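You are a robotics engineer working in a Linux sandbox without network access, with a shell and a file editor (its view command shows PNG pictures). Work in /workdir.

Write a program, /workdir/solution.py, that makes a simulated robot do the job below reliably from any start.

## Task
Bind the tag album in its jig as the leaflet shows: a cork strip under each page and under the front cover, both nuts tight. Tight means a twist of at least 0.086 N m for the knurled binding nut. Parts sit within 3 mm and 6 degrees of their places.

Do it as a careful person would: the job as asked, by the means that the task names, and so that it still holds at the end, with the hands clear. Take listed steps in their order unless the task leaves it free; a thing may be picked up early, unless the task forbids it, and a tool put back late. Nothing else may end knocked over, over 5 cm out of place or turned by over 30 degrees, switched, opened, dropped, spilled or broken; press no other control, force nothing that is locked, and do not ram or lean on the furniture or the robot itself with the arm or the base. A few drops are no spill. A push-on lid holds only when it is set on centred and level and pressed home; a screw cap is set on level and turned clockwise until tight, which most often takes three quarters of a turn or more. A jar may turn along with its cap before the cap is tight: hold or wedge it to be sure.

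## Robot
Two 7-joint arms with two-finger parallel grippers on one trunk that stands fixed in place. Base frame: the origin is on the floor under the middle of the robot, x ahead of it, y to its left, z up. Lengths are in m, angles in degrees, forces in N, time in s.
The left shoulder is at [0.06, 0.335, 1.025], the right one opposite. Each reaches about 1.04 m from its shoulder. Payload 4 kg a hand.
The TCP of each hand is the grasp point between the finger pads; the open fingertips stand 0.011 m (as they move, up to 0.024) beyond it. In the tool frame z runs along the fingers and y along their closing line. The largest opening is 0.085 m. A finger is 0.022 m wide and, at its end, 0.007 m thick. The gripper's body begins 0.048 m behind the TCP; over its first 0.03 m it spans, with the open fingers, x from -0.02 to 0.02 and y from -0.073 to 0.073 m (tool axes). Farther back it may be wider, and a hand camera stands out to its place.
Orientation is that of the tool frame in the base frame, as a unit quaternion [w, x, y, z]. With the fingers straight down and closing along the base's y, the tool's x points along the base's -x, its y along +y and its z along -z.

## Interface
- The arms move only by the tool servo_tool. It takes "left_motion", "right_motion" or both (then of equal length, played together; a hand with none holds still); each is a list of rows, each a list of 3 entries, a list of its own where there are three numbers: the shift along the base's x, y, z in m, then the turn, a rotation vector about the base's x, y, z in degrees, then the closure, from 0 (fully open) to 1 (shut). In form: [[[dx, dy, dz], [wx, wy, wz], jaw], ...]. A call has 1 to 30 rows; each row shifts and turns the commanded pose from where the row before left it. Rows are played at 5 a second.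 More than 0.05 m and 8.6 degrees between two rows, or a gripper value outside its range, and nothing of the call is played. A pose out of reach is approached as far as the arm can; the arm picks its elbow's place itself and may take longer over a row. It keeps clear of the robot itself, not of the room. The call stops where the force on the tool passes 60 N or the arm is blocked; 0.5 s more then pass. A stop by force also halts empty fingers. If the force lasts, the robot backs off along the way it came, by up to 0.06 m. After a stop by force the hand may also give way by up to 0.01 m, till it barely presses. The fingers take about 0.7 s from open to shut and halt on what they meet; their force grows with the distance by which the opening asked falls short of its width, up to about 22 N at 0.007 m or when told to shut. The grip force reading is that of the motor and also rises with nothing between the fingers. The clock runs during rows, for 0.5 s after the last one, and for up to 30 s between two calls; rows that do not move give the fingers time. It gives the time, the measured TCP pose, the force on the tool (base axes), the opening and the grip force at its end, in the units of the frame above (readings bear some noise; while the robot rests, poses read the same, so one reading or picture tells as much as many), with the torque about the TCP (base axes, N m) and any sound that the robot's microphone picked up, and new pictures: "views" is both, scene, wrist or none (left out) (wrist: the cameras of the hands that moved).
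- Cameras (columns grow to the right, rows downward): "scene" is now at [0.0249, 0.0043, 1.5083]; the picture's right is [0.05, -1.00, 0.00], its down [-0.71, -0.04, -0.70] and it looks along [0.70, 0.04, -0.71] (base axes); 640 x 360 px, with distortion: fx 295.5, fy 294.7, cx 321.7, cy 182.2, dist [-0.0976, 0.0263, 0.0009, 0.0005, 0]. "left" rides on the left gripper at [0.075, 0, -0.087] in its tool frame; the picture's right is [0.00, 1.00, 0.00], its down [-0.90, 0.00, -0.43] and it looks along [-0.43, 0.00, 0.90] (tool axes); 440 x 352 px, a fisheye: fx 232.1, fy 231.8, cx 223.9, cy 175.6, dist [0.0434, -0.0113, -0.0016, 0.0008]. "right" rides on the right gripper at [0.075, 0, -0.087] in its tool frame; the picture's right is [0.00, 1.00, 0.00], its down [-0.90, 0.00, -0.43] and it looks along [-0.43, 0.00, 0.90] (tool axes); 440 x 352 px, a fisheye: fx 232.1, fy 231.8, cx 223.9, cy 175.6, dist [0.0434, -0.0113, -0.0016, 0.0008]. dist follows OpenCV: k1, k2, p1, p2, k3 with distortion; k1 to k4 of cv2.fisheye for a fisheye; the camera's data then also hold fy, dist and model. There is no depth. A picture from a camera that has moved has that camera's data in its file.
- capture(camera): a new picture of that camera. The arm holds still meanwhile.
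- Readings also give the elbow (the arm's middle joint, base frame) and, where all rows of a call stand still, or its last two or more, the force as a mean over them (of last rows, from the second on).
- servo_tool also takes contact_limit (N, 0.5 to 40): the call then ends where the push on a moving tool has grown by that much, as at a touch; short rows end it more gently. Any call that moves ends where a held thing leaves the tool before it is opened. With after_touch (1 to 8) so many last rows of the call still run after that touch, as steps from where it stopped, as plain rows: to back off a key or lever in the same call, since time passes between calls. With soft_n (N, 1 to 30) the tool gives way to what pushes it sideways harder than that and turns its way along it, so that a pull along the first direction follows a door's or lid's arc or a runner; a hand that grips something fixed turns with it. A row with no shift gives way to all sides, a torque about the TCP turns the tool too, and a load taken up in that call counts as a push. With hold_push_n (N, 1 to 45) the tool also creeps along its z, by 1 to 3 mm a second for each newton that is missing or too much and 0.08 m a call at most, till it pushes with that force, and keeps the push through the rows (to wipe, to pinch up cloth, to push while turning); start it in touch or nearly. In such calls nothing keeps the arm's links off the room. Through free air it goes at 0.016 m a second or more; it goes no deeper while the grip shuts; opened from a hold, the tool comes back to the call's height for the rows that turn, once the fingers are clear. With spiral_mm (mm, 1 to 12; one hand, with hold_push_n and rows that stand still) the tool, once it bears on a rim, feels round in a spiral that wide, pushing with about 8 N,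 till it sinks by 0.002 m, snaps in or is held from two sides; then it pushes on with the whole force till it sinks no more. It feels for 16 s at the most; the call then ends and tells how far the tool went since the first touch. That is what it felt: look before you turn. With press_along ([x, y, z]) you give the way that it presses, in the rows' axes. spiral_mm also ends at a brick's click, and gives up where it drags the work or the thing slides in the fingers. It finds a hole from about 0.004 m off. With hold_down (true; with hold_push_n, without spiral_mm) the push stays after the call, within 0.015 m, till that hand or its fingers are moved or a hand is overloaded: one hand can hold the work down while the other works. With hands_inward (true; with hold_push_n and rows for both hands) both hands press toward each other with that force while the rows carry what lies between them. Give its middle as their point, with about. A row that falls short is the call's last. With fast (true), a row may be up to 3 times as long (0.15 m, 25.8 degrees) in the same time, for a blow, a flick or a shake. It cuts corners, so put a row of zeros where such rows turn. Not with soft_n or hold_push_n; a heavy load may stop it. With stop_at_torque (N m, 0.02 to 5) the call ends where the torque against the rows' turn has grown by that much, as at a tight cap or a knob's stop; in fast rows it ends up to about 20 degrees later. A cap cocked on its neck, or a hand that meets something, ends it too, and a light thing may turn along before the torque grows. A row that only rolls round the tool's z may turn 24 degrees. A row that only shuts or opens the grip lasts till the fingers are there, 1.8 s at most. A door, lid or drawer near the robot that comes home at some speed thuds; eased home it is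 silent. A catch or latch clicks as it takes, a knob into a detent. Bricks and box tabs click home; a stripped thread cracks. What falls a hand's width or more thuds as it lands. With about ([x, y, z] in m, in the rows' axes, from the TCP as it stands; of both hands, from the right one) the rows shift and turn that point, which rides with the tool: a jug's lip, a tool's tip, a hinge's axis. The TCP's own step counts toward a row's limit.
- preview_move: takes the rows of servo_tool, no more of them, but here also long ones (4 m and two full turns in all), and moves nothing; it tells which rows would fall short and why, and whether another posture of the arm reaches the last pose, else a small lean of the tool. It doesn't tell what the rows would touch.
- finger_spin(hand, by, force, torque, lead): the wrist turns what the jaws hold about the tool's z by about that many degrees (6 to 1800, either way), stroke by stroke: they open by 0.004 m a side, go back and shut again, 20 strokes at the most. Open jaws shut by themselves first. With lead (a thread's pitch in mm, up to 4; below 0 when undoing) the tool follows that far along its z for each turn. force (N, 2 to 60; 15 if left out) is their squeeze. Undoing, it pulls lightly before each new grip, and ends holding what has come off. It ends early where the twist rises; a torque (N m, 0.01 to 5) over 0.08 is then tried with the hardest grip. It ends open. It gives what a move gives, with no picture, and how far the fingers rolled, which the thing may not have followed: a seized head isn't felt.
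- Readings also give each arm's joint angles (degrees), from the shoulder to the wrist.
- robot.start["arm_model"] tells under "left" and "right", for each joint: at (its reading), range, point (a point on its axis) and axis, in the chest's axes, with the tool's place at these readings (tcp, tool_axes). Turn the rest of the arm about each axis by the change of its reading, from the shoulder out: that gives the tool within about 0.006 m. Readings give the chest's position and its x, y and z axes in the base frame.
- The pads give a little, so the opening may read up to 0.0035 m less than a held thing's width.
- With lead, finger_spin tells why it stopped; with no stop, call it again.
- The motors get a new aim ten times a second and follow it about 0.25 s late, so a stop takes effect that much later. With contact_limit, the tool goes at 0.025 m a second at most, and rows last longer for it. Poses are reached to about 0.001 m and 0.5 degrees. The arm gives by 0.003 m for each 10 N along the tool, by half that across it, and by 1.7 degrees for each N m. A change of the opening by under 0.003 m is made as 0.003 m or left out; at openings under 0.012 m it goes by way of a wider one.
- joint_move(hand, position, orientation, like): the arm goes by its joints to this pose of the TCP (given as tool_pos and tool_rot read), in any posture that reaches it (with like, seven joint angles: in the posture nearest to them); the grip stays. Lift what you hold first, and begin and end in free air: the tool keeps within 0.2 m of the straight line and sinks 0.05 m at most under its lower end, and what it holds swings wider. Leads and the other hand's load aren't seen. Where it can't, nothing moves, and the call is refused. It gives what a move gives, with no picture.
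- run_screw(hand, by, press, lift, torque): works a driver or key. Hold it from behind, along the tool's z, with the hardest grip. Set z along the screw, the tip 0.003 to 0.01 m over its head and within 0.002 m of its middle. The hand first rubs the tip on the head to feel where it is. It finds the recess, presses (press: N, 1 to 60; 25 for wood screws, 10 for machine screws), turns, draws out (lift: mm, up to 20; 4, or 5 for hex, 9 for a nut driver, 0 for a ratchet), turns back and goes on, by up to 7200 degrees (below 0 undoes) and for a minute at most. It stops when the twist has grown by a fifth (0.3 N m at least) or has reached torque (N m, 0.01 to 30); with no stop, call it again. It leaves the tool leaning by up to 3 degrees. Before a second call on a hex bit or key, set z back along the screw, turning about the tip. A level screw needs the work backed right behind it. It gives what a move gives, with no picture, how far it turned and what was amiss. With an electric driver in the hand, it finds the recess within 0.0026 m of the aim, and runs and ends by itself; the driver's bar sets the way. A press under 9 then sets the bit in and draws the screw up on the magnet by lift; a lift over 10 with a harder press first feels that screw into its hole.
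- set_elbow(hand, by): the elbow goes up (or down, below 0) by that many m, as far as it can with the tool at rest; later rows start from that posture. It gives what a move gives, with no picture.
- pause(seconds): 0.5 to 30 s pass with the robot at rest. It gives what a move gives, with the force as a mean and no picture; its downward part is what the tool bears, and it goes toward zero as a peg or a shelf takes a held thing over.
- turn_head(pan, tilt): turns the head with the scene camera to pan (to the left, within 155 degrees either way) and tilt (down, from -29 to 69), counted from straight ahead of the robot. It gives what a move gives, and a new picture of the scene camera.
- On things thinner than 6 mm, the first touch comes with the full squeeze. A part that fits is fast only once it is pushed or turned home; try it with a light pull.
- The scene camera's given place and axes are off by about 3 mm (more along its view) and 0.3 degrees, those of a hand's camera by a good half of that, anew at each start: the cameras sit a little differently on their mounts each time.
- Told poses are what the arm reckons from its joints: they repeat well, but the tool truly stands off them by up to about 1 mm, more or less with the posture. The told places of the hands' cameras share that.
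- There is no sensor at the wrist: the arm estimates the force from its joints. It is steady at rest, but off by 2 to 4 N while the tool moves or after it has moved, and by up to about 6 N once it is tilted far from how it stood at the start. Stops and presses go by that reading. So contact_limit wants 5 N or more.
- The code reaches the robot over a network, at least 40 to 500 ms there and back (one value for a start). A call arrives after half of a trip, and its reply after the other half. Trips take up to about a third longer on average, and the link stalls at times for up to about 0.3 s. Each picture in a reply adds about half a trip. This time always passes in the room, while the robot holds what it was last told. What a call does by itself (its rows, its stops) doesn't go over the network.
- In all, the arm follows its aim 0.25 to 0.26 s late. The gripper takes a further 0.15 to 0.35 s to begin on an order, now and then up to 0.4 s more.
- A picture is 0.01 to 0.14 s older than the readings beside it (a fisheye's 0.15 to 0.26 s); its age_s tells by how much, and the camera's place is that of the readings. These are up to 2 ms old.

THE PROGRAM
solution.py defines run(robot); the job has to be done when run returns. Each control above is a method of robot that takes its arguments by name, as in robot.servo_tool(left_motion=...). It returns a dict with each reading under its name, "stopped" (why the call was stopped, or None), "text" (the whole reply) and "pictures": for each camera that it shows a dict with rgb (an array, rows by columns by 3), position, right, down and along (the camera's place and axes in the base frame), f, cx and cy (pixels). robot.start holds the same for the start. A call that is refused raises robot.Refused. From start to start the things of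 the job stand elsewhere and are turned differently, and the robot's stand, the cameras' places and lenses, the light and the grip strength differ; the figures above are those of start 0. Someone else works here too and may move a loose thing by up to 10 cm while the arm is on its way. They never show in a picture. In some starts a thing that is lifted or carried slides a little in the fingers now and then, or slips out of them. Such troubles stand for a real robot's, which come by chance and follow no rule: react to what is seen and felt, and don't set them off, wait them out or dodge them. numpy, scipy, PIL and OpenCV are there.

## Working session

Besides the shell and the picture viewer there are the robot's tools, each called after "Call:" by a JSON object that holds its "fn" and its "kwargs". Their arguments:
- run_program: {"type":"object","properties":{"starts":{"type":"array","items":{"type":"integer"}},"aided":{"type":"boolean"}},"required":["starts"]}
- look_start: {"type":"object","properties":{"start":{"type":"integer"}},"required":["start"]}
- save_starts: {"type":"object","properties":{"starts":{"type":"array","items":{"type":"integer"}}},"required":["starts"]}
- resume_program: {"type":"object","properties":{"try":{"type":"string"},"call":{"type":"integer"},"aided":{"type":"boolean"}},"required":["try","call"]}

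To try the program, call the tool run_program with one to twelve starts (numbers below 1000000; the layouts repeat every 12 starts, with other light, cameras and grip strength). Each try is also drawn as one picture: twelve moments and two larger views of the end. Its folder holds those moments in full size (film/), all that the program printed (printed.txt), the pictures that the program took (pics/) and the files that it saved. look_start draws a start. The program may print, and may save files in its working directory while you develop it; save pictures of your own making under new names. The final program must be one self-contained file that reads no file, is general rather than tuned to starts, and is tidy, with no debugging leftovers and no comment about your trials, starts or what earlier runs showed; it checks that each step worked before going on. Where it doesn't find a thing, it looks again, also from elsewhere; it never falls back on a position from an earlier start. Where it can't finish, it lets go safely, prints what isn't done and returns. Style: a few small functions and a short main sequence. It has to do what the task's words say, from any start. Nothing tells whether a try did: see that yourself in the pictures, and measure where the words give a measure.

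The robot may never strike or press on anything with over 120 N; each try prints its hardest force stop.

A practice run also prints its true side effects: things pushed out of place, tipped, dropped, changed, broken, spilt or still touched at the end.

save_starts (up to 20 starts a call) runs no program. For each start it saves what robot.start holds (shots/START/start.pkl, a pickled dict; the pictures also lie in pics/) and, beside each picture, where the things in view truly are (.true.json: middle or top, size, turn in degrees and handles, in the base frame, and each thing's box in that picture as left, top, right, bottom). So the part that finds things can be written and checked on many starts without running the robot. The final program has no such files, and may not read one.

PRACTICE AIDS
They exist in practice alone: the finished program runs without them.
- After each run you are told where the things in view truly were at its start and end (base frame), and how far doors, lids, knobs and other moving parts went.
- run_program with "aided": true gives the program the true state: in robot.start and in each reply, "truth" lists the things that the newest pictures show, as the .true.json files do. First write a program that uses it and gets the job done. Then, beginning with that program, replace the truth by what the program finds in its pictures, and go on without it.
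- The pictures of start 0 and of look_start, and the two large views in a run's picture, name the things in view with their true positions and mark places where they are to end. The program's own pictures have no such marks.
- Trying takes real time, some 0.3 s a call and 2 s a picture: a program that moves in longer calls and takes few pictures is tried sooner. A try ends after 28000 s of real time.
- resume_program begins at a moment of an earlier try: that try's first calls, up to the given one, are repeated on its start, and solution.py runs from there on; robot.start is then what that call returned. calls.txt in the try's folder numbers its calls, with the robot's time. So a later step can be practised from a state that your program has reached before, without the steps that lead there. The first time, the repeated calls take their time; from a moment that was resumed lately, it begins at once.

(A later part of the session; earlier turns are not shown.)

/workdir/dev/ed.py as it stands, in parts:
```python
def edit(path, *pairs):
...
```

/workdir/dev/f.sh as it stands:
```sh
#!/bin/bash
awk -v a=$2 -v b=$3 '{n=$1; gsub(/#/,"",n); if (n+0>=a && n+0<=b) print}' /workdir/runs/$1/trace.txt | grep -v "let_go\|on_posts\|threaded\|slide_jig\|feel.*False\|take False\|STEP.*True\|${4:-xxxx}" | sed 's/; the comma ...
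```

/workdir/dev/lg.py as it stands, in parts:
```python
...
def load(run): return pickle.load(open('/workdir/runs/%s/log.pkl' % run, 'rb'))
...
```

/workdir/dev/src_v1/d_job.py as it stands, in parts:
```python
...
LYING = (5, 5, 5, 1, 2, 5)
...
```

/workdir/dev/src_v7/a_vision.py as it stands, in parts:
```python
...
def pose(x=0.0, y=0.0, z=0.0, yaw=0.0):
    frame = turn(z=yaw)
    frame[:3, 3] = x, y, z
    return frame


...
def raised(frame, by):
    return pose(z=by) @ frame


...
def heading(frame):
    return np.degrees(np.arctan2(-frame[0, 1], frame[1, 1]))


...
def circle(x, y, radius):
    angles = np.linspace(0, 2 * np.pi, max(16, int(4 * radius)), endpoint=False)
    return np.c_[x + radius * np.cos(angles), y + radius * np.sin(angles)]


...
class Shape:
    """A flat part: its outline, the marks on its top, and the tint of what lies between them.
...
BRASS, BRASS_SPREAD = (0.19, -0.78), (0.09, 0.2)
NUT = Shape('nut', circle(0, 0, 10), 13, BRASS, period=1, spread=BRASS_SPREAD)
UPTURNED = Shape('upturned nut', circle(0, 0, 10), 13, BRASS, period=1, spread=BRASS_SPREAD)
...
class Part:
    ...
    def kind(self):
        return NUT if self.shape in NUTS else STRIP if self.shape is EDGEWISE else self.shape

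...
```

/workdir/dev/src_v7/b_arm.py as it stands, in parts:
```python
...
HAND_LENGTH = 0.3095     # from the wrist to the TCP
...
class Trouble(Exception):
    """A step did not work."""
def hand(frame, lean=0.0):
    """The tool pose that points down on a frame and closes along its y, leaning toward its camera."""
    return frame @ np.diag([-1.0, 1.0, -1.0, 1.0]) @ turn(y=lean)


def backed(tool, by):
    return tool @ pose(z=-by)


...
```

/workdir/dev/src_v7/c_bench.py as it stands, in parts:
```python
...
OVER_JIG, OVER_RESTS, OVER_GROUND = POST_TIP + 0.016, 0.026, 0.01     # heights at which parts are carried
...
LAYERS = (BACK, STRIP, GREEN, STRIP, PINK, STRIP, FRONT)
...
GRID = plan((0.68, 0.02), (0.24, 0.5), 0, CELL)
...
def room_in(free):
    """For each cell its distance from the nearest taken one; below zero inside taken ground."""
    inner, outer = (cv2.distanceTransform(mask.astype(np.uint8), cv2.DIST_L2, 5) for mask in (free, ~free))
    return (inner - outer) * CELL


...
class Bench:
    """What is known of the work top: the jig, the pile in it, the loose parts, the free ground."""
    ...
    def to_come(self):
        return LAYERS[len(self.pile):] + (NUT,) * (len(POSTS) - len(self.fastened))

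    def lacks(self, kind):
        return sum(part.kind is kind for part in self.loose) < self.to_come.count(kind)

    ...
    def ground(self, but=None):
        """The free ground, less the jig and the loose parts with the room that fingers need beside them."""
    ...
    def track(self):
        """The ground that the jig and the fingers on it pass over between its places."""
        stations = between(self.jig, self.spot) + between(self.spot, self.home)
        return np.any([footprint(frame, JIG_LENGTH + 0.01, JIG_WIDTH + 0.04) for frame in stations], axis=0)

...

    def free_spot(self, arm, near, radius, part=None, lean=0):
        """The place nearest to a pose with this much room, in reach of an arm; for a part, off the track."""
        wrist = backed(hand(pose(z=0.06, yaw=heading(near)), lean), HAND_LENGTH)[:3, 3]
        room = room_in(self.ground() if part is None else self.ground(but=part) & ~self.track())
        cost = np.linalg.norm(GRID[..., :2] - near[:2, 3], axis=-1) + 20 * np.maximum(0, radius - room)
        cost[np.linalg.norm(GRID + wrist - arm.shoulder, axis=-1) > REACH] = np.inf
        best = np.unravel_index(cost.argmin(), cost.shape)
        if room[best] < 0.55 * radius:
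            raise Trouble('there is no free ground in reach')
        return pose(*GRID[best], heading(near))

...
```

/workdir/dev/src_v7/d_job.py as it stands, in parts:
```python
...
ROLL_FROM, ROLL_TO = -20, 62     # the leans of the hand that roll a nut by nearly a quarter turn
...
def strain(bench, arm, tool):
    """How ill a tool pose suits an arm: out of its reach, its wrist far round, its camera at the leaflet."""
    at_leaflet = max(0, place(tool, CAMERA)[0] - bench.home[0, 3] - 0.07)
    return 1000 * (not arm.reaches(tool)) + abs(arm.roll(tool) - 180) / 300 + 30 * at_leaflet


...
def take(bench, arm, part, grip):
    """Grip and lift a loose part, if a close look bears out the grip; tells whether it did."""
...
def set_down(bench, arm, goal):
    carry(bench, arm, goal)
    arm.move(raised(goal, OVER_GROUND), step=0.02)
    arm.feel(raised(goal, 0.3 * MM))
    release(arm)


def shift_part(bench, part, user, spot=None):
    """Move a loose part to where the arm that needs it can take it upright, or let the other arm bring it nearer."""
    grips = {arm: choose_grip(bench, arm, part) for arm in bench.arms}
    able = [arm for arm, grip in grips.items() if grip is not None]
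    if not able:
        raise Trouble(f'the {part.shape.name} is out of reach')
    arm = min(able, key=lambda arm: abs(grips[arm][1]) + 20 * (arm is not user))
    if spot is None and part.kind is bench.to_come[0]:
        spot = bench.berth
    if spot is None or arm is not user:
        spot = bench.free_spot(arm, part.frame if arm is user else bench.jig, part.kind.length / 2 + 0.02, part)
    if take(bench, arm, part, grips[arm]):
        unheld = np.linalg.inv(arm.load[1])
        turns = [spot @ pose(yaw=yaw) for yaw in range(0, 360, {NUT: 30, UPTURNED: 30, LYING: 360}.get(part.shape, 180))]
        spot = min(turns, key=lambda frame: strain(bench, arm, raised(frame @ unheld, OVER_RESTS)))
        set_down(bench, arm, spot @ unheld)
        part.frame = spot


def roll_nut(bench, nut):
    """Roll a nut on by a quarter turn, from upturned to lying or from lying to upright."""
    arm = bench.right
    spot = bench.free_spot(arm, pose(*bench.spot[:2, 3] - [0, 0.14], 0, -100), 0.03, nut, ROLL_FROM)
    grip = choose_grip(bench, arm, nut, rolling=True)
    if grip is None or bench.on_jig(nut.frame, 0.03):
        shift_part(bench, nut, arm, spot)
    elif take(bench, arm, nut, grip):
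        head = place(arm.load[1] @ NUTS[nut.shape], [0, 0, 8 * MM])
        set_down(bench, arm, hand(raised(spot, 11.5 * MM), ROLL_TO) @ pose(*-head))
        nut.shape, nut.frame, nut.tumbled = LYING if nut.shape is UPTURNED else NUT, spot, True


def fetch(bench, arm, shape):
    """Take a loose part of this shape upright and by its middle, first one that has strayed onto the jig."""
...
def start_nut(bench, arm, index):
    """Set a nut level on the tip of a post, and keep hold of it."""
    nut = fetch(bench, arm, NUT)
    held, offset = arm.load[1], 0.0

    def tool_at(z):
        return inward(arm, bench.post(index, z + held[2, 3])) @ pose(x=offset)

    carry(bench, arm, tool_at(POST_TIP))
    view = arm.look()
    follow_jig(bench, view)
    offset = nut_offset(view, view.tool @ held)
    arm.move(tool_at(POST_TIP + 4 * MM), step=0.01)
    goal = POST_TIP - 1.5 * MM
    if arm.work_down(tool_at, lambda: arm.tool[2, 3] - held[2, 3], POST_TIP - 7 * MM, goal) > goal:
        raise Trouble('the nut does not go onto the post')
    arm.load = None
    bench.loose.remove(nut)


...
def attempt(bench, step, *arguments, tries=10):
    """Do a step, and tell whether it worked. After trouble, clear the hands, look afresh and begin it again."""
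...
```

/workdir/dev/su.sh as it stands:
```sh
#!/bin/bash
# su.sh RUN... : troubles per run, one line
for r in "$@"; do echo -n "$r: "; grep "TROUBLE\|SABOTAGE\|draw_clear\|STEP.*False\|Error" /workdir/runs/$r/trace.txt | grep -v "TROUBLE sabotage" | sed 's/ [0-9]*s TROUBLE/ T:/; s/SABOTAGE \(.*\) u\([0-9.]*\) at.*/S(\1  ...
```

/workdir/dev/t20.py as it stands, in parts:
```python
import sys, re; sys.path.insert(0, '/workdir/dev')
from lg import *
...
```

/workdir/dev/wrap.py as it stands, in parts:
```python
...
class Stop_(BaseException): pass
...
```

Call:
{"fn": "run_program", "kwargs": {"starts": [25,26,27,28,29,30]}}

```text
start 25: the program ran to its end; ended at 1107 s after 467 calls; force stops 0; side effects: none; picture: runs/026_start25/film.png
truly, at the start (base frame, m): cork strip middle [0.669, -0.138, 0.812], turned 26.0 degrees; green page middle [0.656, 0.379, 0.814], turned -180.0 degrees; cork strip middle [0.689, -0.178, 0.812], turned 26.0 degrees; pink page middle [0.657, 0.209, 0.814], turned -180.0 degrees; cork strip middle [0.708, -0.219, 0.812], turned 26.0 degrees; brown front cover middle [0.657, 0.294, 0.811], turned -180.0 degrees; knurled binding nut middle [0.639, 0.026, 0.806], turned 30.0 degrees; knurled binding nut middle [0.65, 0.084, 0.806], turned -114.0 degrees; page rest middle [0.657, 0.294, 0.805], turned -90.0 degrees; blue back cover middle [0.725, 0.01, 0.835], turned -90.0 degrees; binding jig middle [0.725, 0.01, 0.811], turned -90.0 degrees; strip rest middle [0.689, -0.178, 0.805], turned -64.0 degrees
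truly, at the end (base frame, m): cork strip middle [0.745, 0.003, 0.823], turned 90.0 degrees; green page middle [0.725, 0.013, 0.829], turned -90.0 degrees; cork strip middle [0.745, 0.003, 0.831], turned 89.0 degrees; pink page middle [0.725, 0.013, 0.837], turned -90.0 degrees; cork strip middle [0.745, 0.003, 0.839], turned 89.0 degrees; brown front cover middle [0.725, 0.013, 0.843], turned -90.0 degrees; knurled binding nut middle [0.745, 0.043, 0.851], turned -94.0 degrees; knurled binding nut middle [0.745, -0.037, 0.851], turned -86.0 degrees; page rest middle [0.657, 0.294, 0.805], turned -90.0 degrees; strip rest middle [0.689, -0.178, 0.805], turned -64.0 degrees; blue back cover middle [0.725, 0.013, 0.835], turned -90.0 degrees; binding jig middle [0.725, 0.013, 0.811], turned -91.0 degrees; sheet of pink paper middle [0.47, -0.63, 0.76], its own corners [[0.366, -0.555, 0.76], [0.374, -0.715, 0.76], [0.574, -0.705, 0.76], [0.566, -0.545, 0.76]], 100% lying open; album leaflet middle [0.879, 0.053, 0.94], turned -86.0 degrees; middle left small parts cabinet drawer middle [0.825, -0.605, 0.897], slid to 0.0 (shut 0.0, open 0.125); top left small parts cabinet drawer middle [0.825, -0.605, 0.994], slid to 0.0 (shut 0.0, open 0.125)
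truly, parts that move: middle left small parts cabinet drawer slides from 0 (shut) to 125 (open) mm: 0 at the start, 0 to 0 on the way, 0 at the end; top left small parts cabinet drawer slides from 0 (shut) to 125 (open) mm: 0 at the start, 0 to 0 on the way, 0 at the end; bottom left small parts cabinet drawer slides from 0 (shut) to 125 (open) mm: 0 at the start, 0 to 0 on the way, 0 at the end; right low cupboard door turns from 0 (shut) to 108 (open) degrees: 0 at the start, 0 to 0 on the way, 0 at the end; left low cupboard door turns from 0 (shut) to 108 (open) degrees: 0 at the start, 0 to 0 on the way, 0 at the end
The album is bound and both nuts are tight.

start 26: the program ran to its end; ended at 1111 s after 473 calls; force stops 0; side effects: none; picture: runs/026_start26/film.png
truly, at the start (base frame, m): cork strip middle [0.664, -0.132, 0.812], turned 13.0 degrees; green page middle [0.706, 0.376, 0.814], turned 172.0 degrees; cork strip middle [0.674, -0.176, 0.812], turned 13.0 degrees; pink page middle [0.682, 0.208, 0.814], turned 172.0 degrees; cork strip middle [0.685, -0.219, 0.812], turned 13.0 degrees; brown front cover middle [0.694, 0.292, 0.811], turned 172.0 degrees; knurled binding nut middle [0.636, -0.062, 0.806], turned -64.0 degrees; knurled binding nut middle [0.656, 0.031, 0.806], turned -81.0 degrees
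truly, at the end (base frame, m): cork strip middle [0.746, 0.002, 0.823], turned 90.0 degrees; green page middle [0.726, 0.012, 0.829], turned -90.0 degrees; cork strip middle [0.746, 0.002, 0.831], turned 90.0 degrees; pink page middle [0.726, 0.012, 0.837], turned -90.0 degrees; cork strip middle [0.746, 0.002, 0.839], turned 90.0 degrees; brown front cover middle [0.726, 0.012, 0.843], turned -90.0 degrees; knurled binding nut middle [0.746, 0.042, 0.851], turned 173.0 degrees; knurled binding nut middle [0.747, -0.038, 0.851], turned -84.0 degrees; page rest middle [0.694, 0.292, 0.805], turned -98.0 degrees; strip rest middle [0.674, -0.176, 0.805], turned -77.0 degrees; blue back cover middle [0.726, 0.012, 0.835], turned -90.0 degrees; binding jig middle [0.726, 0.012, 0.811], turned -90.0 degrees; sheet of pink paper middle [0.47, -0.63, 0.76], its own corners [[0.366, -0.555, 0.76], [0.374, -0.715, 0.76], [0.574, -0.705, 0.76], [0.566, -0.545, 0.76]], 100% lying open; middle left small parts cabinet drawer middle [0.825, -0.605, 0.897], slid to 0.0 (shut 0.0, open 0.125); top left small parts cabinet drawer middle [0.825, -0.605, 0.994], slid to 0.0 (shut 0.0, open 0.125); album leaflet middle [0.874, 0.019, 0.94], turned -91.0 degrees
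truly, parts that move: middle left small parts cabinet drawer slides from 0 (shut) to 125 (open) mm: 0 at the start, 0 to 0 on the way, 0 at the end; top left small parts cabinet drawer slides from 0 (shut) to 125 (open) mm: 0 at the start, 0 to 0 on the way, 0 at the end; bottom left small parts cabinet drawer slides from 0 (shut) to 125 (open) mm: 0 at the start, 0 to 0 on the way, 0 at the end; right low cupboard door turns from 0 (shut) to 108 (open) degrees: 0 at the start, 0 to 0 on the way, 0 at the end; left low cupboard door turns from 0 (shut) to 108 (open) degrees: 0 at the start, 0 to 0 on the way, 0 at the end
The album is bound and both nuts are tight.

start 27: the program ran to its end; ended at 1111 s after 473 calls; force stops 0; side effects: none; picture: runs/026_start27/film.png
truly, at the start (base frame, m): cork strip middle [0.723, -0.129, 0.812], turned 8.0 degrees; green page middle [0.75, 0.336, 0.814], turned 169.0 degrees; cork strip middle [0.729, -0.174, 0.812], turned 8.0 degrees; pink page middle [0.717, 0.169, 0.814], turned 169.0 degrees; cork strip middle [0.735, -0.218, 0.812], turned 8.0 degrees; brown front cover middle [0.734, 0.253, 0.811], turned 169.0 degrees; knurled binding nut middle [0.7, 0.037, 0.806], turned -109.0 degrees; knurled binding nut middle [0.664, -0.037, 0.806], turned -74.0 degrees; strip rest middle [0.729, -0.174, 0.805], turned -82.0 degrees
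truly, at the end (base frame, m): cork strip middle [0.795, 0.002, 0.823], turned 90.0 degrees; green page middle [0.775, 0.012, 0.829], turned -90.0 degrees; cork strip middle [0.795, 0.002, 0.831], turned 89.0 degrees; pink page middle [0.775, 0.012, 0.837], turned -90.0 degrees; brown front cover middle [0.775, 0.012, 0.843], turned -90.0 degrees; knurled binding nut middle [0.795, 0.042, 0.851], turned 122.0 degrees; knurled binding nut middle [0.795, -0.038, 0.851], turned -60.0 degrees; page rest middle [0.734, 0.253, 0.805], turned -101.0 degrees; strip rest middle [0.729, -0.174, 0.805], turned -82.0 degrees; sheet of pink paper middle [0.52, -0.63, 0.76], its own corners [[0.416, -0.555, 0.76], [0.424, -0.715, 0.76], [0.624, -0.705, 0.76], [0.616, -0.545, 0.76]], 100% lying open; blue back cover middle [0.775, 0.012, 0.835], turned -90.0 degrees; binding jig middle [0.774, 0.012, 0.811], turned -90.0 degrees; album leaflet middle [0.943, 0.087, 0.94], turned -90.0 degrees; middle left small parts cabinet drawer middle [0.875, -0.605, 0.897], slid to 0.0 (shut 0.0, open 0.125); top left small parts cabinet drawer middle [0.875, -0.605, 0.994], slid to 0.0 (shut 0.0, open 0.125)
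truly, parts that move: middle left small parts cabinet drawer slides from 0 (shut) to 125 (open) mm: 0 at the start, 0 to 0 on the way, 0 at the end; top left small parts cabinet drawer slides from 0 (shut) to 125 (open) mm: 0 at the start, 0 to 0 on the way, 0 at the end; right low cupboard door turns from 0 (shut) to 108 (open) degrees: 0 at the start, 0 to 0 on the way, 0 at the end; left low cupboard door turns from 0 (shut) to 108 (open) degrees: 0 at the start, 0 to 0 on the way, 0 at the end; bottom left small parts cabinet drawer slides from 0 (shut) to 125 (open) mm: 0 at the start, 0 to 0 on the way, 0 at the end
The album is bound and both nuts are tight.

start 28: the program ran to its end; ended at 1595 s after 823 calls; force stops 0; side effects: none; picture: runs/026_start28/film.png
truly, at the start (base frame, m): cork strip middle [0.657, -0.173, 0.812], turned 5.0 degrees; green page middle [0.691, 0.327, 0.814], turned 174.0 degrees; cork strip middle [0.661, -0.218, 0.812], turned 5.0 degrees; pink page middle [0.674, 0.158, 0.814], turned 174.0 degrees; cork strip middle [0.665, -0.263, 0.812], turned 5.0 degrees; brown front cover middle [0.682, 0.242, 0.811], turned 174.0 degrees; knurled binding nut middle [0.647, 0.011, 0.806], turned -88.0 degrees; knurled binding nut middle [0.647, -0.028, 0.806], turned -38.0 degrees; strip rest middle [0.661, -0.218, 0.805], turned -85.0 degrees; blue back cover middle [0.725, -0.04, 0.835], turned -90.0 degrees; binding jig middle [0.725, -0.04, 0.811], turned -90.0 degrees; page rest middle [0.682, 0.242, 0.805], turned -96.0 degrees
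truly, at the end (base frame, m): cork strip middle [0.744, -0.048, 0.823], turned 91.0 degrees; green page middle [0.724, -0.038, 0.829], turned -90.0 degrees; cork strip middle [0.744, -0.047, 0.831], turned 90.0 degrees; pink page middle [0.724, -0.038, 0.837], turned -90.0 degrees; cork strip middle [0.744, -0.047, 0.839], turned 90.0 degrees; brown front cover middle [0.724, -0.038, 0.843], turned -90.0 degrees; knurled binding nut middle [0.745, -0.088, 0.851], turned -62.0 degrees; knurled binding nut middle [0.743, -0.008, 0.851], turned -151.0 degrees; strip rest middle [0.661, -0.218, 0.805], turned -85.0 degrees; page rest middle [0.682, 0.242, 0.805], turned -96.0 degrees; blue back cover middle [0.724, -0.038, 0.835], turned -89.0 degrees; binding jig middle [0.724, -0.037, 0.811], turned -89.0 degrees; album leaflet middle [0.879, -0.024, 0.94], turned -88.0 degrees; sheet of pink paper middle [0.47, -0.68, 0.76], its own corners [[0.366, -0.605, 0.76], [0.374, -0.765, 0.76], [0.574, -0.755, 0.76], [0.566, -0.595, 0.76]], 100% lying open; middle left small parts cabinet drawer middle [0.825, -0.655, 0.897], slid to 0.0 (shut 0.0, open 0.125); top left small parts cabinet drawer middle [0.825, -0.655, 0.994], slid to 0.0 (shut 0.0, open 0.125)
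truly, parts that move: middle left small parts cabinet drawer slides from 0 (shut) to 125 (open) mm: 0 at the start, 0 to 0 on the way, 0 at the end; top left small parts cabinet drawer slides from 0 (shut) to 125 (open) mm: 0 at the start, 0 to 0 on the way, 0 at the end; right low cupboard door turns from 0 (shut) to 108 (open) degrees: 0 at the start, 0 to 0 on the way, 0 at the end; left low cupboard door turns from 0 (shut) to 108 (open) degrees: 0 at the start, 0 to 0 on the way, 0 at the end; bottom left small parts cabinet drawer slides from 0 (shut) to 125 (open) mm: 0 at the start, 0 to 0 on the way, 0 at the end
Trouble: the green page slipped out of the fingers.
Trouble: the nut slipped out of the fingers.
The album is bound and both nuts are tight.

start 29: the program ran to its end; ended at 1072 s after 426 calls; force stops 0; side effects: none; picture: runs/026_start29/film.png
truly, at the start (base frame, m): cork strip middle [0.629, -0.18, 0.812], turned 20.0 degrees; green page middle [0.616, 0.321, 0.814], turned 178.0 degrees; cork strip middle [0.644, -0.222, 0.812], turned 20.0 degrees; pink page middle [0.611, 0.151, 0.814], turned 178.0 degrees; cork strip middle [0.66, -0.265, 0.812], turned 20.0 degrees; brown front cover middle [0.614, 0.236, 0.811], turned 178.0 degrees; knurled binding nut middle [0.69, 0.091, 0.806], turned 22.0 degrees; knurled binding nut middle [0.576, -0.092, 0.806], turned -78.0 degrees; page rest middle [0.614, 0.236, 0.805], turned -92.0 degrees; strip rest middle [0.644, -0.222, 0.805], turned -70.0 degrees; blue back cover middle [0.675, -0.04, 0.835], turned -90.0 degrees; binding jig middle [0.675, -0.04, 0.811], turned -90.0 degrees; album leaflet middle [0.822, -0.06, 0.94], turned -88.0 degrees
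truly, at the end (base frame, m): cork strip middle [0.694, -0.05, 0.823], turned 90.0 degrees; green page middle [0.674, -0.04, 0.829], turned -90.0 degrees; cork strip middle [0.694, -0.05, 0.831], turned 90.0 degrees; pink page middle [0.674, -0.04, 0.837], turned -90.0 degrees; cork strip middle [0.694, -0.05, 0.839], turned 90.0 degrees; brown front cover middle [0.674, -0.04, 0.843], turned -90.0 degrees; knurled binding nut middle [0.694, -0.01, 0.851], turned -80.0 degrees; knurled binding nut middle [0.694, -0.09, 0.851], turned -61.0 degrees; page rest middle [0.614, 0.236, 0.805], turned -92.0 degrees; strip rest middle [0.644, -0.222, 0.805], turned -70.0 degrees; blue back cover middle [0.674, -0.04, 0.835], turned -90.0 degrees; binding jig middle [0.674, -0.039, 0.811], turned -90.0 degrees; album leaflet middle [0.822, -0.06, 0.94], turned -88.0 degrees; middle left small parts cabinet drawer middle [0.775, -0.655, 0.897], slid to 0.0 (shut 0.0, open 0.125); top left small parts cabinet drawer middle [0.775, -0.655, 0.994], slid to 0.0 (shut 0.0, open 0.125); bottom left small parts cabinet drawer middle [0.775, -0.655, 0.8], slid to 0.0 (shut 0.0, open 0.125)
truly, parts that move: middle left small parts cabinet drawer slides from 0 (shut) to 125 (open) mm: 0 at the start, 0 to 0 on the way, 0 at the end; top left small parts cabinet drawer slides from 0 (shut) to 125 (open) mm: 0 at the start, 0 to 0 on the way, 0 at the end; bottom left small parts cabinet drawer slides from 0 (shut) to 125 (open) mm: 0 at the start, 0 to 0 on the way, 0 at the end; right low cupboard door turns from 0 (shut) to 108 (open) degrees: 0 at the start, 0 to 0 on the way, 0 at the end; left low cupboard door turns from 0 (shut) to 108 (open) degrees: 0 at the start, 0 to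 0 on the way, 0 at the end
The album is bound and both nuts are tight.

start 30: the program ran to its end; ended at 1273 s after 477 calls; force stops 0; side effects: none; picture: runs/026_start30/film.png
truly, at the start (base frame, m): cork strip middle [0.73, -0.159, 0.812], turned -13.0 degrees; green page middle [0.753, 0.355, 0.814], turned 167.0 degrees; cork strip middle [0.72, -0.203, 0.812], turned -13.0 degrees; pink page middle [0.714, 0.189, 0.814], turned 167.0 degrees; cork strip middle [0.71, -0.247, 0.812], turned -13.0 degrees; brown front cover middle [0.733, 0.272, 0.811], turned 167.0 degrees; knurled binding nut middle [0.684, 0.088, 0.806], turned -87.0 degrees; knurled binding nut middle [0.678, -0.089, 0.806], turned -102.0 degrees; strip rest middle [0.72, -0.203, 0.805], turned -103.0 degrees; page rest middle [0.733, 0.272, 0.805], turned -103.0 degrees; blue back cover middle [0.775, 0.01, 0.835], turned -90.0 degrees
truly, at the end (base frame, m): cork strip middle [0.795, 0.004, 0.823], turned 92.0 degrees; green page middle [0.775, 0.014, 0.829], turned -89.0 degrees; cork strip middle [0.794, 0.004, 0.831], turned 91.0 degrees; pink page middle [0.774, 0.014, 0.837], turned -89.0 degrees; brown front cover middle [0.774, 0.014, 0.843], turned -89.0 degrees; knurled binding nut middle [0.793, 0.044, 0.851], turned 150.0 degrees; knurled binding nut middle [0.795, -0.036, 0.851], turned -65.0 degrees; page rest middle [0.733, 0.272, 0.805], turned -103.0 degrees; strip rest middle [0.72, -0.203, 0.805], turned -103.0 degrees; sheet of pink paper middle [0.52, -0.63, 0.76], its own corners [[0.416, -0.555, 0.76], [0.424, -0.715, 0.76], [0.624, -0.705, 0.76], [0.616, -0.545, 0.76]], 100% lying open; blue back cover middle [0.774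, 0.014, 0.835], turned -88.0 degrees; binding jig middle [0.774, 0.014, 0.811], turned -89.0 degrees; middle left small parts cabinet drawer middle [0.875, -0.604, 0.897], slid to 0.0 (shut 0.0, open 0.125); top left small parts cabinet drawer middle [0.875, -0.604, 0.994], slid to 0.0 (shut 0.0, open 0.125); album leaflet middle [0.921, 0.021, 0.94], turned -93.0 degrees
truly, parts that move: middle left small parts cabinet drawer slides from 0 (shut) to 125 (open) mm: 0 at the start, 0 to 0 on the way, 0 at the end; top left small parts cabinet drawer slides from 0 (shut) to 125 (open) mm: 0 at the start, 0 to 0 on the way, 0 at the end; right low cupboard door turns from 0 (shut) to 108 (open) degrees: 0 at the start, 0 to 0 on the way, 0 at the end; left low cupboard door turns from 0 (shut) to 108 (open) degrees: 0 at the start, 0 to 0 on the way, 0 at the end; bottom left small parts cabinet drawer slides from 0 (shut) to 125 (open) mm: 0 at the start, 0 to 0 on the way, 0 at the end
The album is bound and both nuts are tight.
```

```bash
cd /workdir; dev/su.sh 026_start2{5,6,7,8,9} 026_start30; grep -h "finger_spin" runs/026_start28/trace.txt | cut -c1-260; grep "rub\|work_down" runs/026_start2[567]/trace.txt | cut -c1-120 | head -70
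```

```text
026_start25: 
026_start26: 
026_start27: 
026_start28: #168 T: the green slipped out of the fingers #422 DRAW #653 T: the nut slipped out of the fingers #686 DRAW #734 DRAW 
026_start29: 
026_start30: 
   #704 finger_spin: fingers rolled: 800.0
   #706 finger_spin: fingers rolled: 800.0
   #708 finger_spin: fingers rolled: 571.0 / stopped: the twist at the wrist rose to the torque asked for
   #709 finger_spin: fingers rolled: 2.0 / stopped: the twist at the wrist rose to the torque asked for
   #752 finger_spin: fingers rolled: 800.0
   #754 finger_spin: fingers rolled: 800.0
   #756 finger_spin: fingers rolled: 582.0 / stopped: the twist at the wrist rose to the torque asked for
   #757 finger_spin: fingers rolled: 2.0 / stopped: the twist at the wrist rose to the torque asked for
   #774 finger_spin: fingers rolled: 2.0 / stopped: the twist at the wrist rose to the torque asked for
   #775 finger_spin: fingers rolled: 2.0 / stopped: the twist at the wrist rose to the torque asked for
runs/026_start25/trace.txt:#138 226s work_down z 48.94 floor 48.5 goal 50.0
runs/026_start25/trace.txt:#141 229s work_down z 39.77 floor 39.0 goal 40.6
runs/026_start25/trace.txt:#146 241s work_down z 19.60 floor 17.0 goal 20.3
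runs/026_start25/trace.txt:#176 285s work_down z 48.98 floor 48.5 goal 50.0
runs/026_start25/trace.txt:#179 288s work_down z 39.20 floor 39.0 goal 40.6
runs/026_start25/trace.txt:#184 299s work_down z 24.50 floor 22.0 goal 25.3
runs/026_start25/trace.txt:#213 337s work_down z 49.22 floor 48.5 goal 50.0
runs/026_start25/trace.txt:#217 346s rub 1.5 off [0.59 0.21 1.20 | -0.28 -0.11 -0.18] F [-0.5, 0.4, -2.5]
runs/026_start25/trace.txt:#220 348s work_down z 39.37 floor 39.0 goal 40.6
runs/026_start25/trace.txt:#225 358s work_down z 27.70 floor 25.0 goal 28.3
runs/026_start25/trace.txt:#254 398s work_down z 49.10 floor 48.5 goal 50.0
runs/026_start25/trace.txt:#258 407s rub 1.5 off [-0.39 -0.26 1.82 | -0.28 0.14 -0.15] F [-0.1, -2.1, 0.7]
runs/026_start25/trace.txt:#261 409s work_down z 39.58 floor 39.0 goal 40.6
runs/026_start25/trace.txt:#266 418s work_down z 32.60 floor 30.0 goal 33.3
runs/026_start25/trace.txt:#295 456s work_down z 49.38 floor 48.5 goal 50.0
runs/026_start25/trace.txt:#299 465s rub 1.5 off [0.52 0.20 1.86 | 0.18 -0.19 -0.21] F [0.6, -1.2, -0.3]
runs/026_start25/trace.txt:#302 468s work_down z 39.28 floor 39.0 goal 40.6
runs/026_start25/trace.txt:#307 476s work_down z 35.50 floor 33.0 goal 36.3
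runs/026_start25/trace.txt:#336 517s work_down z 48.26 floor 48.5 goal 50.0
runs/026_start25/trace.txt:#340 526s rub 1.5 off [0.50 -0.17 1.43 | 0.03 -0.09 -0.06] F [-0.7, -0.8, 1.3]
runs/026_start25/trace.txt:#343 528s work_down z 40.99 floor 40.3 goal 41.9
runs/026_start25/trace.txt:#347 535s work_down z 40.40 floor 38.0 goal 41.3
runs/026_start25/trace.txt:#376 576s work_down z 49.10 floor 45.0 goal 50.5
runs/026_start25/trace.txt:#416 828s rub 1.5 off [-0.15 0.75 1.20 | -0.00 -0.16 0.09] F [0.4, 1.6, -1.1]
runs/026_start25/trace.txt:#417 829s work_down z 49.10 floor 45.0 goal 50.5
runs/026_start26/trace.txt:#138 226s work_down z 49.17 floor 48.5 goal 50.0
runs/026_start26/trace.txt:#142 235s rub 1.5 off [0.56 -0.36 1.74 | 0.03 0.21 0.08] F [-0.2, 1.3, -0.2]
runs/026_start26/trace.txt:#145 237s work_down z 39.08 floor 39.0 goal 40.6
runs/026_start26/trace.txt:#150 249s work_down z 19.70 floor 17.0 goal 20.3
runs/026_start26/trace.txt:#180 292s work_down z 48.82 floor 48.5 goal 50.0
runs/026_start26/trace.txt:#183 296s work_down z 39.75 floor 39.0 goal 40.6
runs/026_start26/trace.txt:#188 306s work_down z 24.80 floor 22.0 goal 25.3
runs/026_start26/trace.txt:#217 342s work_down z 48.84 floor 48.5 goal 50.0
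runs/026_start26/trace.txt:#221 351s rub 1.5 off [-0.20 -0.44 1.60 | 0.05 0.15 0.10] F [0.4, 0.9, 0.2]
runs/026_start26/trace.txt:#224 353s work_down z 39.17 floor 39.0 goal 40.6
runs/026_start26/trace.txt:#229 363s work_down z 27.80 floor 25.0 goal 28.3
runs/026_start26/trace.txt:#258 402s work_down z 48.43 floor 48.5 goal 50.0
runs/026_start26/trace.txt:#262 410s rub 1.5 off [-0.13 -0.22 0.08 | 0.09 0.16 -0.02] F [-1.9, -3.8, 3.7]
runs/026_start26/trace.txt:#266 418s rub 2.2 off [-0.15 -0.43 1.43 | 0.07 0.05 -0.26] F [-2.2, -3.7, 0.9]
runs/026_start26/trace.txt:#269 420s work_down z 39.05 floor 39.0 goal 40.6
runs/026_start26/trace.txt:#274 429s work_down z 32.50 floor 30.0 goal 33.3
runs/026_start26/trace.txt:#303 466s work_down z 48.66 floor 48.5 goal 50.0
runs/026_start26/trace.txt:#307 475s rub 1.5 off [0.22 0.33 0.95 | 0.24 -0.01 -0.14] F [-1.2, 1.4, -0.8]
runs/026_start26/trace.txt:#310 477s work_down z 39.18 floor 39.0 goal 40.6
runs/026_start26/trace.txt:#315 485s work_down z 35.70 floor 33.0 goal 36.3
runs/026_start26/trace.txt:#344 526s work_down z 48.69 floor 48.5 goal 50.0
runs/026_start26/trace.txt:#348 534s rub 1.5 off [-0.04 -0.15 1.44 | -0.05 0.08 0.15] F [-0.7, -0.4, 0.9]
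runs/026_start26/trace.txt:#351 536s work_down z 40.91 floor 40.3 goal 41.9
runs/026_start26/trace.txt:#355 543s work_down z 40.40 floor 38.0 goal 41.3
runs/026_start26/trace.txt:#384 583s work_down z 48.80 floor 45.0 goal 50.5
runs/026_start26/trace.txt:#423 831s work_down z 49.00 floor 45.0 goal 50.5
runs/026_start27/trace.txt:#140 228s work_down z 49.55 floor 48.5 goal 50.0
runs/026_start27/trace.txt:#143 231s work_down z 39.28 floor 39.0 goal 40.6
runs/026_start27/trace.txt:#148 242s work_down z 19.50 floor 17.0 goal 20.3
runs/026_start27/trace.txt:#178 286s work_down z 49.21 floor 48.5 goal 50.0
runs/026_start27/trace.txt:#182 295s rub 1.5 off [0.25 -0.77 2.02 | 0.17 0.52 -0.05] F [-0.1, -0.7, -1.4]
runs/026_start27/trace.txt:#185 297s work_down z 39.23 floor 39.0 goal 40.6
runs/026_start27/trace.txt:#190 308s work_down z 24.70 floor 22.0 goal 25.3
runs/026_start27/trace.txt:#220 351s rub 1.5 off [0.27 -0.30 1.01 | -0.19 -0.08 -0.17] F [0.1, -0.4, 0.4]
runs/026_start27/trace.txt:#223 353s work_down z 49.16 floor 48.5 goal 50.0
runs/026_start27/trace.txt:#227 362s rub 1.5 off [0.31 -0.45 1.46 | -0.21 0.01 -0.27] F [-0.5, 0.4, 0.7]
runs/026_start27/trace.txt:#230 364s work_down z 40.03 floor 39.0 goal 40.6
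runs/026_start27/trace.txt:#235 374s work_down z 27.20 floor 25.0 goal 28.3
runs/026_start27/trace.txt:#264 413s work_down z 48.45 floor 48.5 goal 50.0
runs/026_start27/trace.txt:#267 416s work_down z 38.62 floor 39.0 goal 40.6
runs/026_start27/trace.txt:#272 425s work_down z 32.50 floor 30.0 goal 33.3
runs/026_start27/trace.txt:#301 463s work_down z 49.86 floor 48.5 goal 50.0
runs/026_start27/trace.txt:#305 472s rub 1.5 off [-0.03 0.05 0.86 | 0.03 0.06 -0.08] F [-0.5, -0.8, 1.3]
runs/026_start27/trace.txt:#308 474s work_down z 39.13 floor 39.0 goal 40.6
runs/026_start27/trace.txt:#313 482s work_down z 35.10 floor 33.0 goal 36.3
```

```bash
cd /workdir && dev/f.sh 026_start28 160 240 "feel\|work_down" 170 | head -40; echo ...; dev/f.sh 026_start28 395 440 "feel\|work_down" 170; echo ...; dev/f.sh 026_start28 640 760 "work_down\|finger_spin" 170; ls shots | head -30
```

```text
#160 look_again True green page [690.5 327.0 10.0 y173.99 t0.00]  q0.99
#160 inspect True left [0. 0. 0.] blocked 0
#166 take True left [0. 0. 0.] gap 0.0560
   #168 servo_tool: stopped in row 20 (left hand): the held thing left the tool
#168 TROUBLE the green page slipped out of the fingers
#182 survey jig [645.8 -16.8 0.0 y-90.77 t0.00] fro[683 242 8 y173 t0] gre[665 123 10 y-125 t2] pin[674 157 10 y174 t0] cor[656 -218 7 y4 t0] cor[661 -261 6 y4 t0] nut[74
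#190 look_again True green page [664.2 122.4 18.3 y-125.10 t10.62]  q0.99
#190 inspect True left [0.   0.   0.03] blocked 0
#196 take True left [0.   0.   0.03] gap 0.0560
#203 set_down [660.7 330.0 28.5 y173.99 t0.00]
#217 look_again True green page [691.1 326.7 10.0 y174.07 t0.00]  q0.99
#217 inspect True left [0. 0. 0.] blocked 0
#223 take True left [0. 0. 0.] gap 0.0560
#228 see_held q0.91 [645.5 -17.6 67.1 y-91.32 t0.58] hand [-0.53 -0.17 17.50 | -0.43 0.55 0.19] 
#232 see_held q0.91 [646.8 -16.7 48.6 y-90.81 t0.27] hand [-0.47 0.26 17.61 | -0.60 0.39 0.32] 
#235 see_held q0.88 [646.0 -16.8 39.4 y-90.88 t0.47] hand [-0.56 -0.07 17.79 | -0.84 0.40 0.40] 
...
#396 see_held q0.91 [647.3 -16.9 41.2 y-90.59 t0.11] hand [-0.11 0.10 17.44 | 0.08 -0.13 0.19] 
#401 press_down 
#412 nut_on_post False gap 0.0120
#417 look_again True nut [747.3 -160.5 0.0 y-0.00 t0.00]  q0.98
#422 draw_clear tool [747.3 -160.7 35.4 y-119.90 t0.11] F [-1.0, -0.2, 3.1]
#422 inspect False right [240   0   0] blocked 0
#426 look_again True nut [747.8 -160.5 0.0 y-0.00 t0.00]  q0.98
#426 inspect True right [240   0   0] blocked 0
#432 take True right [240   0   0] gap 0.0199
#439 set_down [724.0 -154.0 24.8 y-150.60 t0.00]
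...
#643 set_down [724.0 -154.0 26.8 y-165.60 t0.00]
#647 look_again True nut [723.6 -153.9 0.0 y-31.00 t0.00]  q0.98
#647 inspect True right [225   0   0] blocked 0
   #653 servo_tool: stopped in row 2 (right hand): the held thing left the tool
#653 TROUBLE the nut slipped out of the fingers
#670 survey jig [646.9 -16.6 0.0 y-90.60 t0.00] nut[618 96 0 y0 t0] nut[724 -148 0 y-131 t0]
#677 nut_on_post False gap 0.0123
#681 look_again True nut [617.9 96.7 0.0 y-0.00 t0.00]  q0.98
#685 feel left True off [0.34 0.38 -14.16 | 0.05 0.20 0.11] F [0.4, 0.9, 0.9]
#686 draw_clear tool [618.0 96.2 35.6 y149.87 t0.23] F [-0.4, 1.3, 3.7]
#686 inspect False left [150   0   0] blocked 0
#690 look_again True nut [618.3 96.5 0.0 y-0.00 t0.00]  q0.98
#690 inspect True left [150   0   0] blocked 0
#696 take True left [150   0   0] gap 0.0196
#701 nut_offset -0.30
#703 feel left True off [0.19 -0.27 -3.80 | -0.00 -0.16 0.01] F [-0.6, 0.6, 1.9]
#703 start_nut q0.94 tool [667.5 13.2 73.2 y89.35 t0.16] post [667.2 13.1 0.0 y-90.64 t0.00]
#704 spin 800 False tool [666.2 13.6 72.3 y9.52 t0.57]
#706 spin 800 False tool [666.3 12.9 69.8 y109.54 t0.83]
#708 spin 800 True tool [666.6 12.1 71.6 y118.25 t1.04]
#709 spin 180 True tool [666.2 12.0 71.7 y111.76 t0.92]
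#714 feel left True off [-0.06 -0.79 -11.50 | 0.03 -0.16 -0.00] F [-0.2, 1.3, 1.4]
#716 feel left True off [-0.36 -0.05 -11.20 | 0.03 -0.16 -0.00] F [-0.7, 1.8, 1.5]
#717 touch left 56.90 at [666.2 12.0 57.0 y111.76 t0.00]
#725 nut_on_post False gap 0.0120
#729 look_again True nut [723.3 -150.6 0.0 y-132.00 t0.00]  q0.91
#733 feel right True off [0.05 0.23 -13.98 | 0.12 -0.09 0.01] F [0.3, 1.0, 2.9]
#734 draw_clear tool [723.6 -150.8 35.5 y-162.05 t0.11] F [0.9, 0.8, 3.8]
#734 inspect False right [330   0   0] blocked 0
#738 look_again True nut [723.3 -150.9 0.0 y-132.00 t0.00]  q0.91
#738 inspect True right [330   0   0] blocked 0
#744 take True right [330   0   0] gap 0.0196
#749 nut_offset -2.30
#751 feel right True off [1.07 0.09 -4.20 | -0.16 0.00 0.12] F [0.9, 1.7, 1.5]
#751 start_nut q0.90 tool [664.3 -69.0 74.7 y-90.65 t0.16] post [664.2 -67.8 0.0 y-90.53 t0.00]
#752 spin 800 False tool [664.2 -67.5 73.5 y-170.02 t0.47]
#754 spin 800 False tool [664.1 -67.3 70.0 y109.70 t0.57]
#756 spin 800 True tool [664.6 -66.9 69.4 y108.14 t0.41]
#757 spin 180 True tool [664.5 -67.3 69.4 y101.77 t0.51]
0
1
10
11
2
3
4
5
6
7
8
9
```

```bash
cd /workdir && dev/f.sh 026_start28 412 655 "feel\|work_down\|inspect" 150 | head -70; grep "survey" runs/026_start28/trace.txt | cut -c1-330
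```

```text
#412 nut_on_post False gap 0.0120
#417 look_again True nut [747.3 -160.5 0.0 y-0.00 t0.00]  q0.98
#422 draw_clear tool [747.3 -160.7 35.4 y-119.90 t0.11] F [-1.0, -0.2, 3.1]
#426 look_again True nut [747.8 -160.5 0.0 y-0.00 t0.00]  q0.98
#432 take True right [240   0   0] gap 0.0199
#439 set_down [724.0 -154.0 24.8 y-150.60 t0.00]
#443 look_again True nut [723.3 -153.6 0.0 y-31.00 t0.00]  q0.98
#449 take True right [225   0   0] gap 0.0196
#456 set_down [724.0 -154.0 25.6 y-165.60 t0.00]
#460 look_again True nut [723.6 -153.5 0.0 y-31.00 t0.00]  q0.98
#466 take True right [225   0   0] gap 0.0196
#473 set_down [724.0 -154.0 25.7 y-165.60 t0.00]
#477 look_again True nut [724.0 -153.5 0.0 y-31.00 t0.00]  q0.98
#483 take True right [225   0   0] gap 0.0196
#490 set_down [724.0 -154.0 26.8 y-165.60 t0.00]
#494 look_again True nut [723.2 -153.5 0.0 y-31.00 t0.00]  q0.98
#500 take True right [225   0   0] gap 0.0193
#507 set_down [724.0 -154.0 26.7 y-165.60 t0.00]
#511 look_again True nut [724.0 -153.9 0.0 y-31.00 t0.00]  q0.98
#517 take True right [225   0   0] gap 0.0193
#524 set_down [724.0 -154.0 26.2 y-165.60 t0.00]
#528 look_again True nut [724.0 -153.5 0.0 y-31.00 t0.00]  q0.98
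#534 take True right [225   0   0] gap 0.0193
#541 set_down [724.0 -154.0 26.2 y-165.60 t0.00]
#545 look_again True nut [723.6 -153.9 0.0 y-31.00 t0.00]  q0.98
#551 take True right [225   0   0] gap 0.0193
#558 set_down [724.0 -154.0 26.8 y-165.60 t0.00]
#562 look_again True nut [724.0 -153.2 0.0 y-31.00 t0.00]  q0.98
#568 take True right [225   0   0] gap 0.0193
#575 set_down [724.0 -154.0 26.5 y-165.60 t0.00]
#579 look_again True nut [724.0 -153.1 0.0 y-31.00 t0.00]  q0.98
#585 take True right [225   0   0] gap 0.0193
#592 set_down [724.0 -154.0 26.4 y-165.60 t0.00]
#596 look_again True nut [724.0 -153.1 0.0 y-31.00 t0.00]  q0.98
#602 take True right [225   0   0] gap 0.0193
#609 set_down [724.0 -154.0 26.6 y-165.60 t0.00]
#613 look_again True nut [723.6 -153.5 0.0 y-31.00 t0.00]  q0.98
#619 take True right [225   0   0] gap 0.0193
#626 set_down [724.0 -154.0 26.4 y-165.60 t0.00]
#630 look_again True nut [724.4 -154.3 0.0 y-31.00 t0.00]  q0.98
#636 take True right [225   0   0] gap 0.0193
#643 set_down [724.0 -154.0 26.8 y-165.60 t0.00]
#647 look_again True nut [723.6 -153.9 0.0 y-31.00 t0.00]  q0.98
   #653 servo_tool: stopped in row 2 (right hand): the held thing left the tool
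#653 TROUBLE the nut slipped out of the fingers
#19 30s survey jig [725.9 -39.4 0.0 y-90.48 t0.00] fro[684 243 9 y173 t1] gre[691 327 10 y173 t0] pin[675 158 9 y174 t0] cor[658 -218 5 y3 t0] cor[655 -172 5 y4 t0] cor[663 -260 6 y4 t0] nut[647 -27 0 y0 t0] nut[647 12 0 y0 t0]
#182 291s survey jig [645.8 -16.8 0.0 y-90.77 t0.00] fro[683 242 8 y173 t0] gre[665 123 10 y-125 t2] pin[674 157 10 y174 t0] cor[656 -218 7 y4 t0] cor[661 -261 6 y4 t0] nut[746 -160 0 y0 t0]
#670 973s survey jig [646.9 -16.6 0.0 y-90.60 t0.00] nut[618 96 0 y0 t0] nut[724 -148 0 y-131 t0]
```

```bash
cd /workdir && cat > /tmp/e.py <<'EOF'
import sys; sys.path.insert(0,'/workdir/dev')
from ed import edit
edit('/workdir/src/c_bench.py',
 (('''    def free_spot(self, arm, near, radius, part=None, lean=0):''', '''        cost = np.linalg.norm(GRID[..., :2] - near'''),
  '''    def free_spot(self, arm, near, radius, part=None, lean=0, off_track=False):
        """The place nearest to a pose with this much room for a part, in reach of an arm."""
        wrist = backed(hand(pose(z=0.06, yaw=heading(near)), lean), HAND_LENGTH)[:3, 3]
        room = room_in(self.ground(but=part) & ~self.track() if off_track else self.ground(but=part))
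'''))
edit('/workdir/src/d_job.py',
 (('''    if spot is None and part.kind is bench.to_come[0]:''', '''    if take(bench, arm, part, grips[arm]):'''),
  '''    radius = part.kind.length / 2 + 0.02
    if arm is not user:
        spot = bench.free_spot(arm, pose(y=0.12 * user.side) @ bench.jig, radius, part)
    elif spot is None and bench.berth is not None and part.kind is bench.to_come[0]:
        spot = bench.berth
    elif spot is None:
        spot = bench.free_spot(arm, part.frame, radius, part, off_track=True)
'''),
 ('''        turns = [spot @ pose(yaw=yaw) for yaw in range(0, 360, {NUT: 30, UPTURNED: 30, LYING: 360}.get(part.shape, 180))]
''', '''        every = {NUT: 30, UPTURNED: 30, LYING: 360}.get(part.shape, 180)
        turns = [spot @ pose(yaw=yaw) for yaw in range(0, 360, every)]
'''),
 ("0.03, nut, ROLL_FROM)", "0.03, nut, ROLL_FROM, off_track=True)"),
 ('''    nut = fetch(bench, arm, NUT)
''', '''    if bench.lacks(NUT):
        raise Trouble('a nut is missing')
    nut = fetch(bench, arm, NUT)
'''))
EOF
python3 /tmp/e.py && sed -n '/^def shift_part/,/^def fetch/p' src/d_job.py && sed -n '/def free_spot/,/def choose_spot/p' src/c_bench.py
cat > dev/scenario_nuts.py <<'EOF'
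# practice only: the nuts go from hand to hand
def _pass(bench, arm, far):
    if bench.lacks(NUT): raise Trouble('missing')
    keep = [p for p in bench.loose if p.kind is NUT]
    part = max(keep, key=lambda p: -arm.side * p.frame[1, 3])      # the one that is farthest from this arm
    other = [p for p in keep if p is not part]
    for p in other: p.shape0, p.shape = p.shape, Shape('hidden', circle(0, 0, 10), 13, BRASS, period=1)
    Bench.to_come = property(lambda s: (NUT,) + LAYERS[1:])
    try: fetch(bench, arm, NUT)
    finally:
        for p in other: p.shape = p.shape0
        Bench.to_come = property(lambda s: (NUT, NUT) + LAYERS[1:])
    spot = bench.free_spot(arm, pose(*bench.jig[:2, 3] + far, 0, 0), 0.03, part, off_track=True)
    unheld = np.linalg.inv(arm.load[1])
    spot = min((spot @ pose(yaw=y) for y in range(0, 360, 30)), key=lambda f: strain(bench, arm, raised(f @ unheld, OVER_RESTS)))
    set_down(bench, arm, spot @ unheld); part.frame = spot
def add_layer(bench, shape):
    bench.berth = None
    for arm, far in ((bench.right, (0.07, -0.14)), (bench.left, (0.07, 0.14)), (bench.right, (-0.03, -0.2)), (bench.left, (-0.03, 0.2))):
        attempt(bench, _pass, arm, np.array(far), tries=3)
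    raise Stop_()
EOF
cp dev/scenario_nuts.py dev/scenario.py; dev/build.sh ""
```

```text
def shift_part(bench, part, user, spot=None):
    """Move a loose part to where the arm that needs it can take it upright, or let the other arm bring it nearer."""
    grips = {arm: choose_grip(bench, arm, part) for arm in bench.arms}
    able = [arm for arm, grip in grips.items() if grip is not None]
    if not able:
        raise Trouble(f'the {part.shape.name} is out of reach')
    arm = min(able, key=lambda arm: abs(grips[arm][1]) + 20 * (arm is not user))
    radius = part.kind.length / 2 + 0.02
    if arm is not user:
        spot = bench.free_spot(arm, pose(y=0.12 * user.side) @ bench.jig, radius, part)
    elif spot is None and bench.berth is not None and part.kind is bench.to_come[0]:
        spot = bench.berth
    elif spot is None:
        spot = bench.free_spot(arm, part.frame, radius, part, off_track=True)
    if take(bench, arm, part, grips[arm]):
        unheld = np.linalg.inv(arm.load[1])
        every = {NUT: 30, UPTURNED: 30, LYING: 360}.get(part.shape, 180)
        turns = [spot @ pose(yaw=yaw) for yaw in range(0, 360, every)]
        spot = min(turns, key=lambda frame: strain(bench, arm, raised(frame @ unheld, OVER_RESTS)))
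        set_down(bench, arm, spot @ unheld)
        part.frame = spot


def roll_nut(bench, nut):
    """Roll a nut on by a quarter turn, from upturned to lying or from lying to upright."""
    arm = bench.right
    spot = bench.free_spot(arm, pose(*bench.spot[:2, 3] - [0, 0.14], 0, -100), 0.03, nut, ROLL_FROM, off_track=True)
    grip = choose_grip(bench, arm, nut, rolling=True)
    if grip is None or bench.on_jig(nut.frame, 0.03):
        shift_part(bench, nut, arm, spot)
    elif take(bench, arm, nut, grip):
        head = place(arm.load[1] @ NUTS[nut.shape], [0, 0, 8 * MM])
        set_down(bench, arm, hand(raised(spot, 11.5 * MM), ROLL_TO) @ pose(*-head))
        nut.shape, nut.frame, nut.tumbled = LYING if nut.shape is UPTURNED else NUT, spot, True


def fetch(bench, arm, shape):
    def free_spot(self, arm, near, radius, part=None, lean=0, off_track=False):
        """The place nearest to a pose with this much room for a part, in reach of an arm."""
        wrist = backed(hand(pose(z=0.06, yaw=heading(near)), lean), HAND_LENGTH)[:3, 3]
        room = room_in(self.ground(but=part) & ~self.track() if off_track else self.ground(but=part))
        cost = np.linalg.norm(GRID[..., :2] - near[:2, 3], axis=-1) + 20 * np.maximum(0, radius - room)
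        cost[np.linalg.norm(GRID + wrist - arm.shoulder, axis=-1) > REACH] = np.inf
        best = np.unravel_index(cost.argmin(), cost.shape)
        if room[best] < 0.55 * radius:
            raise Trouble('there is no free ground in reach')
        return pose(*GRID[best], heading(near))

    def choose_spot(self):
```

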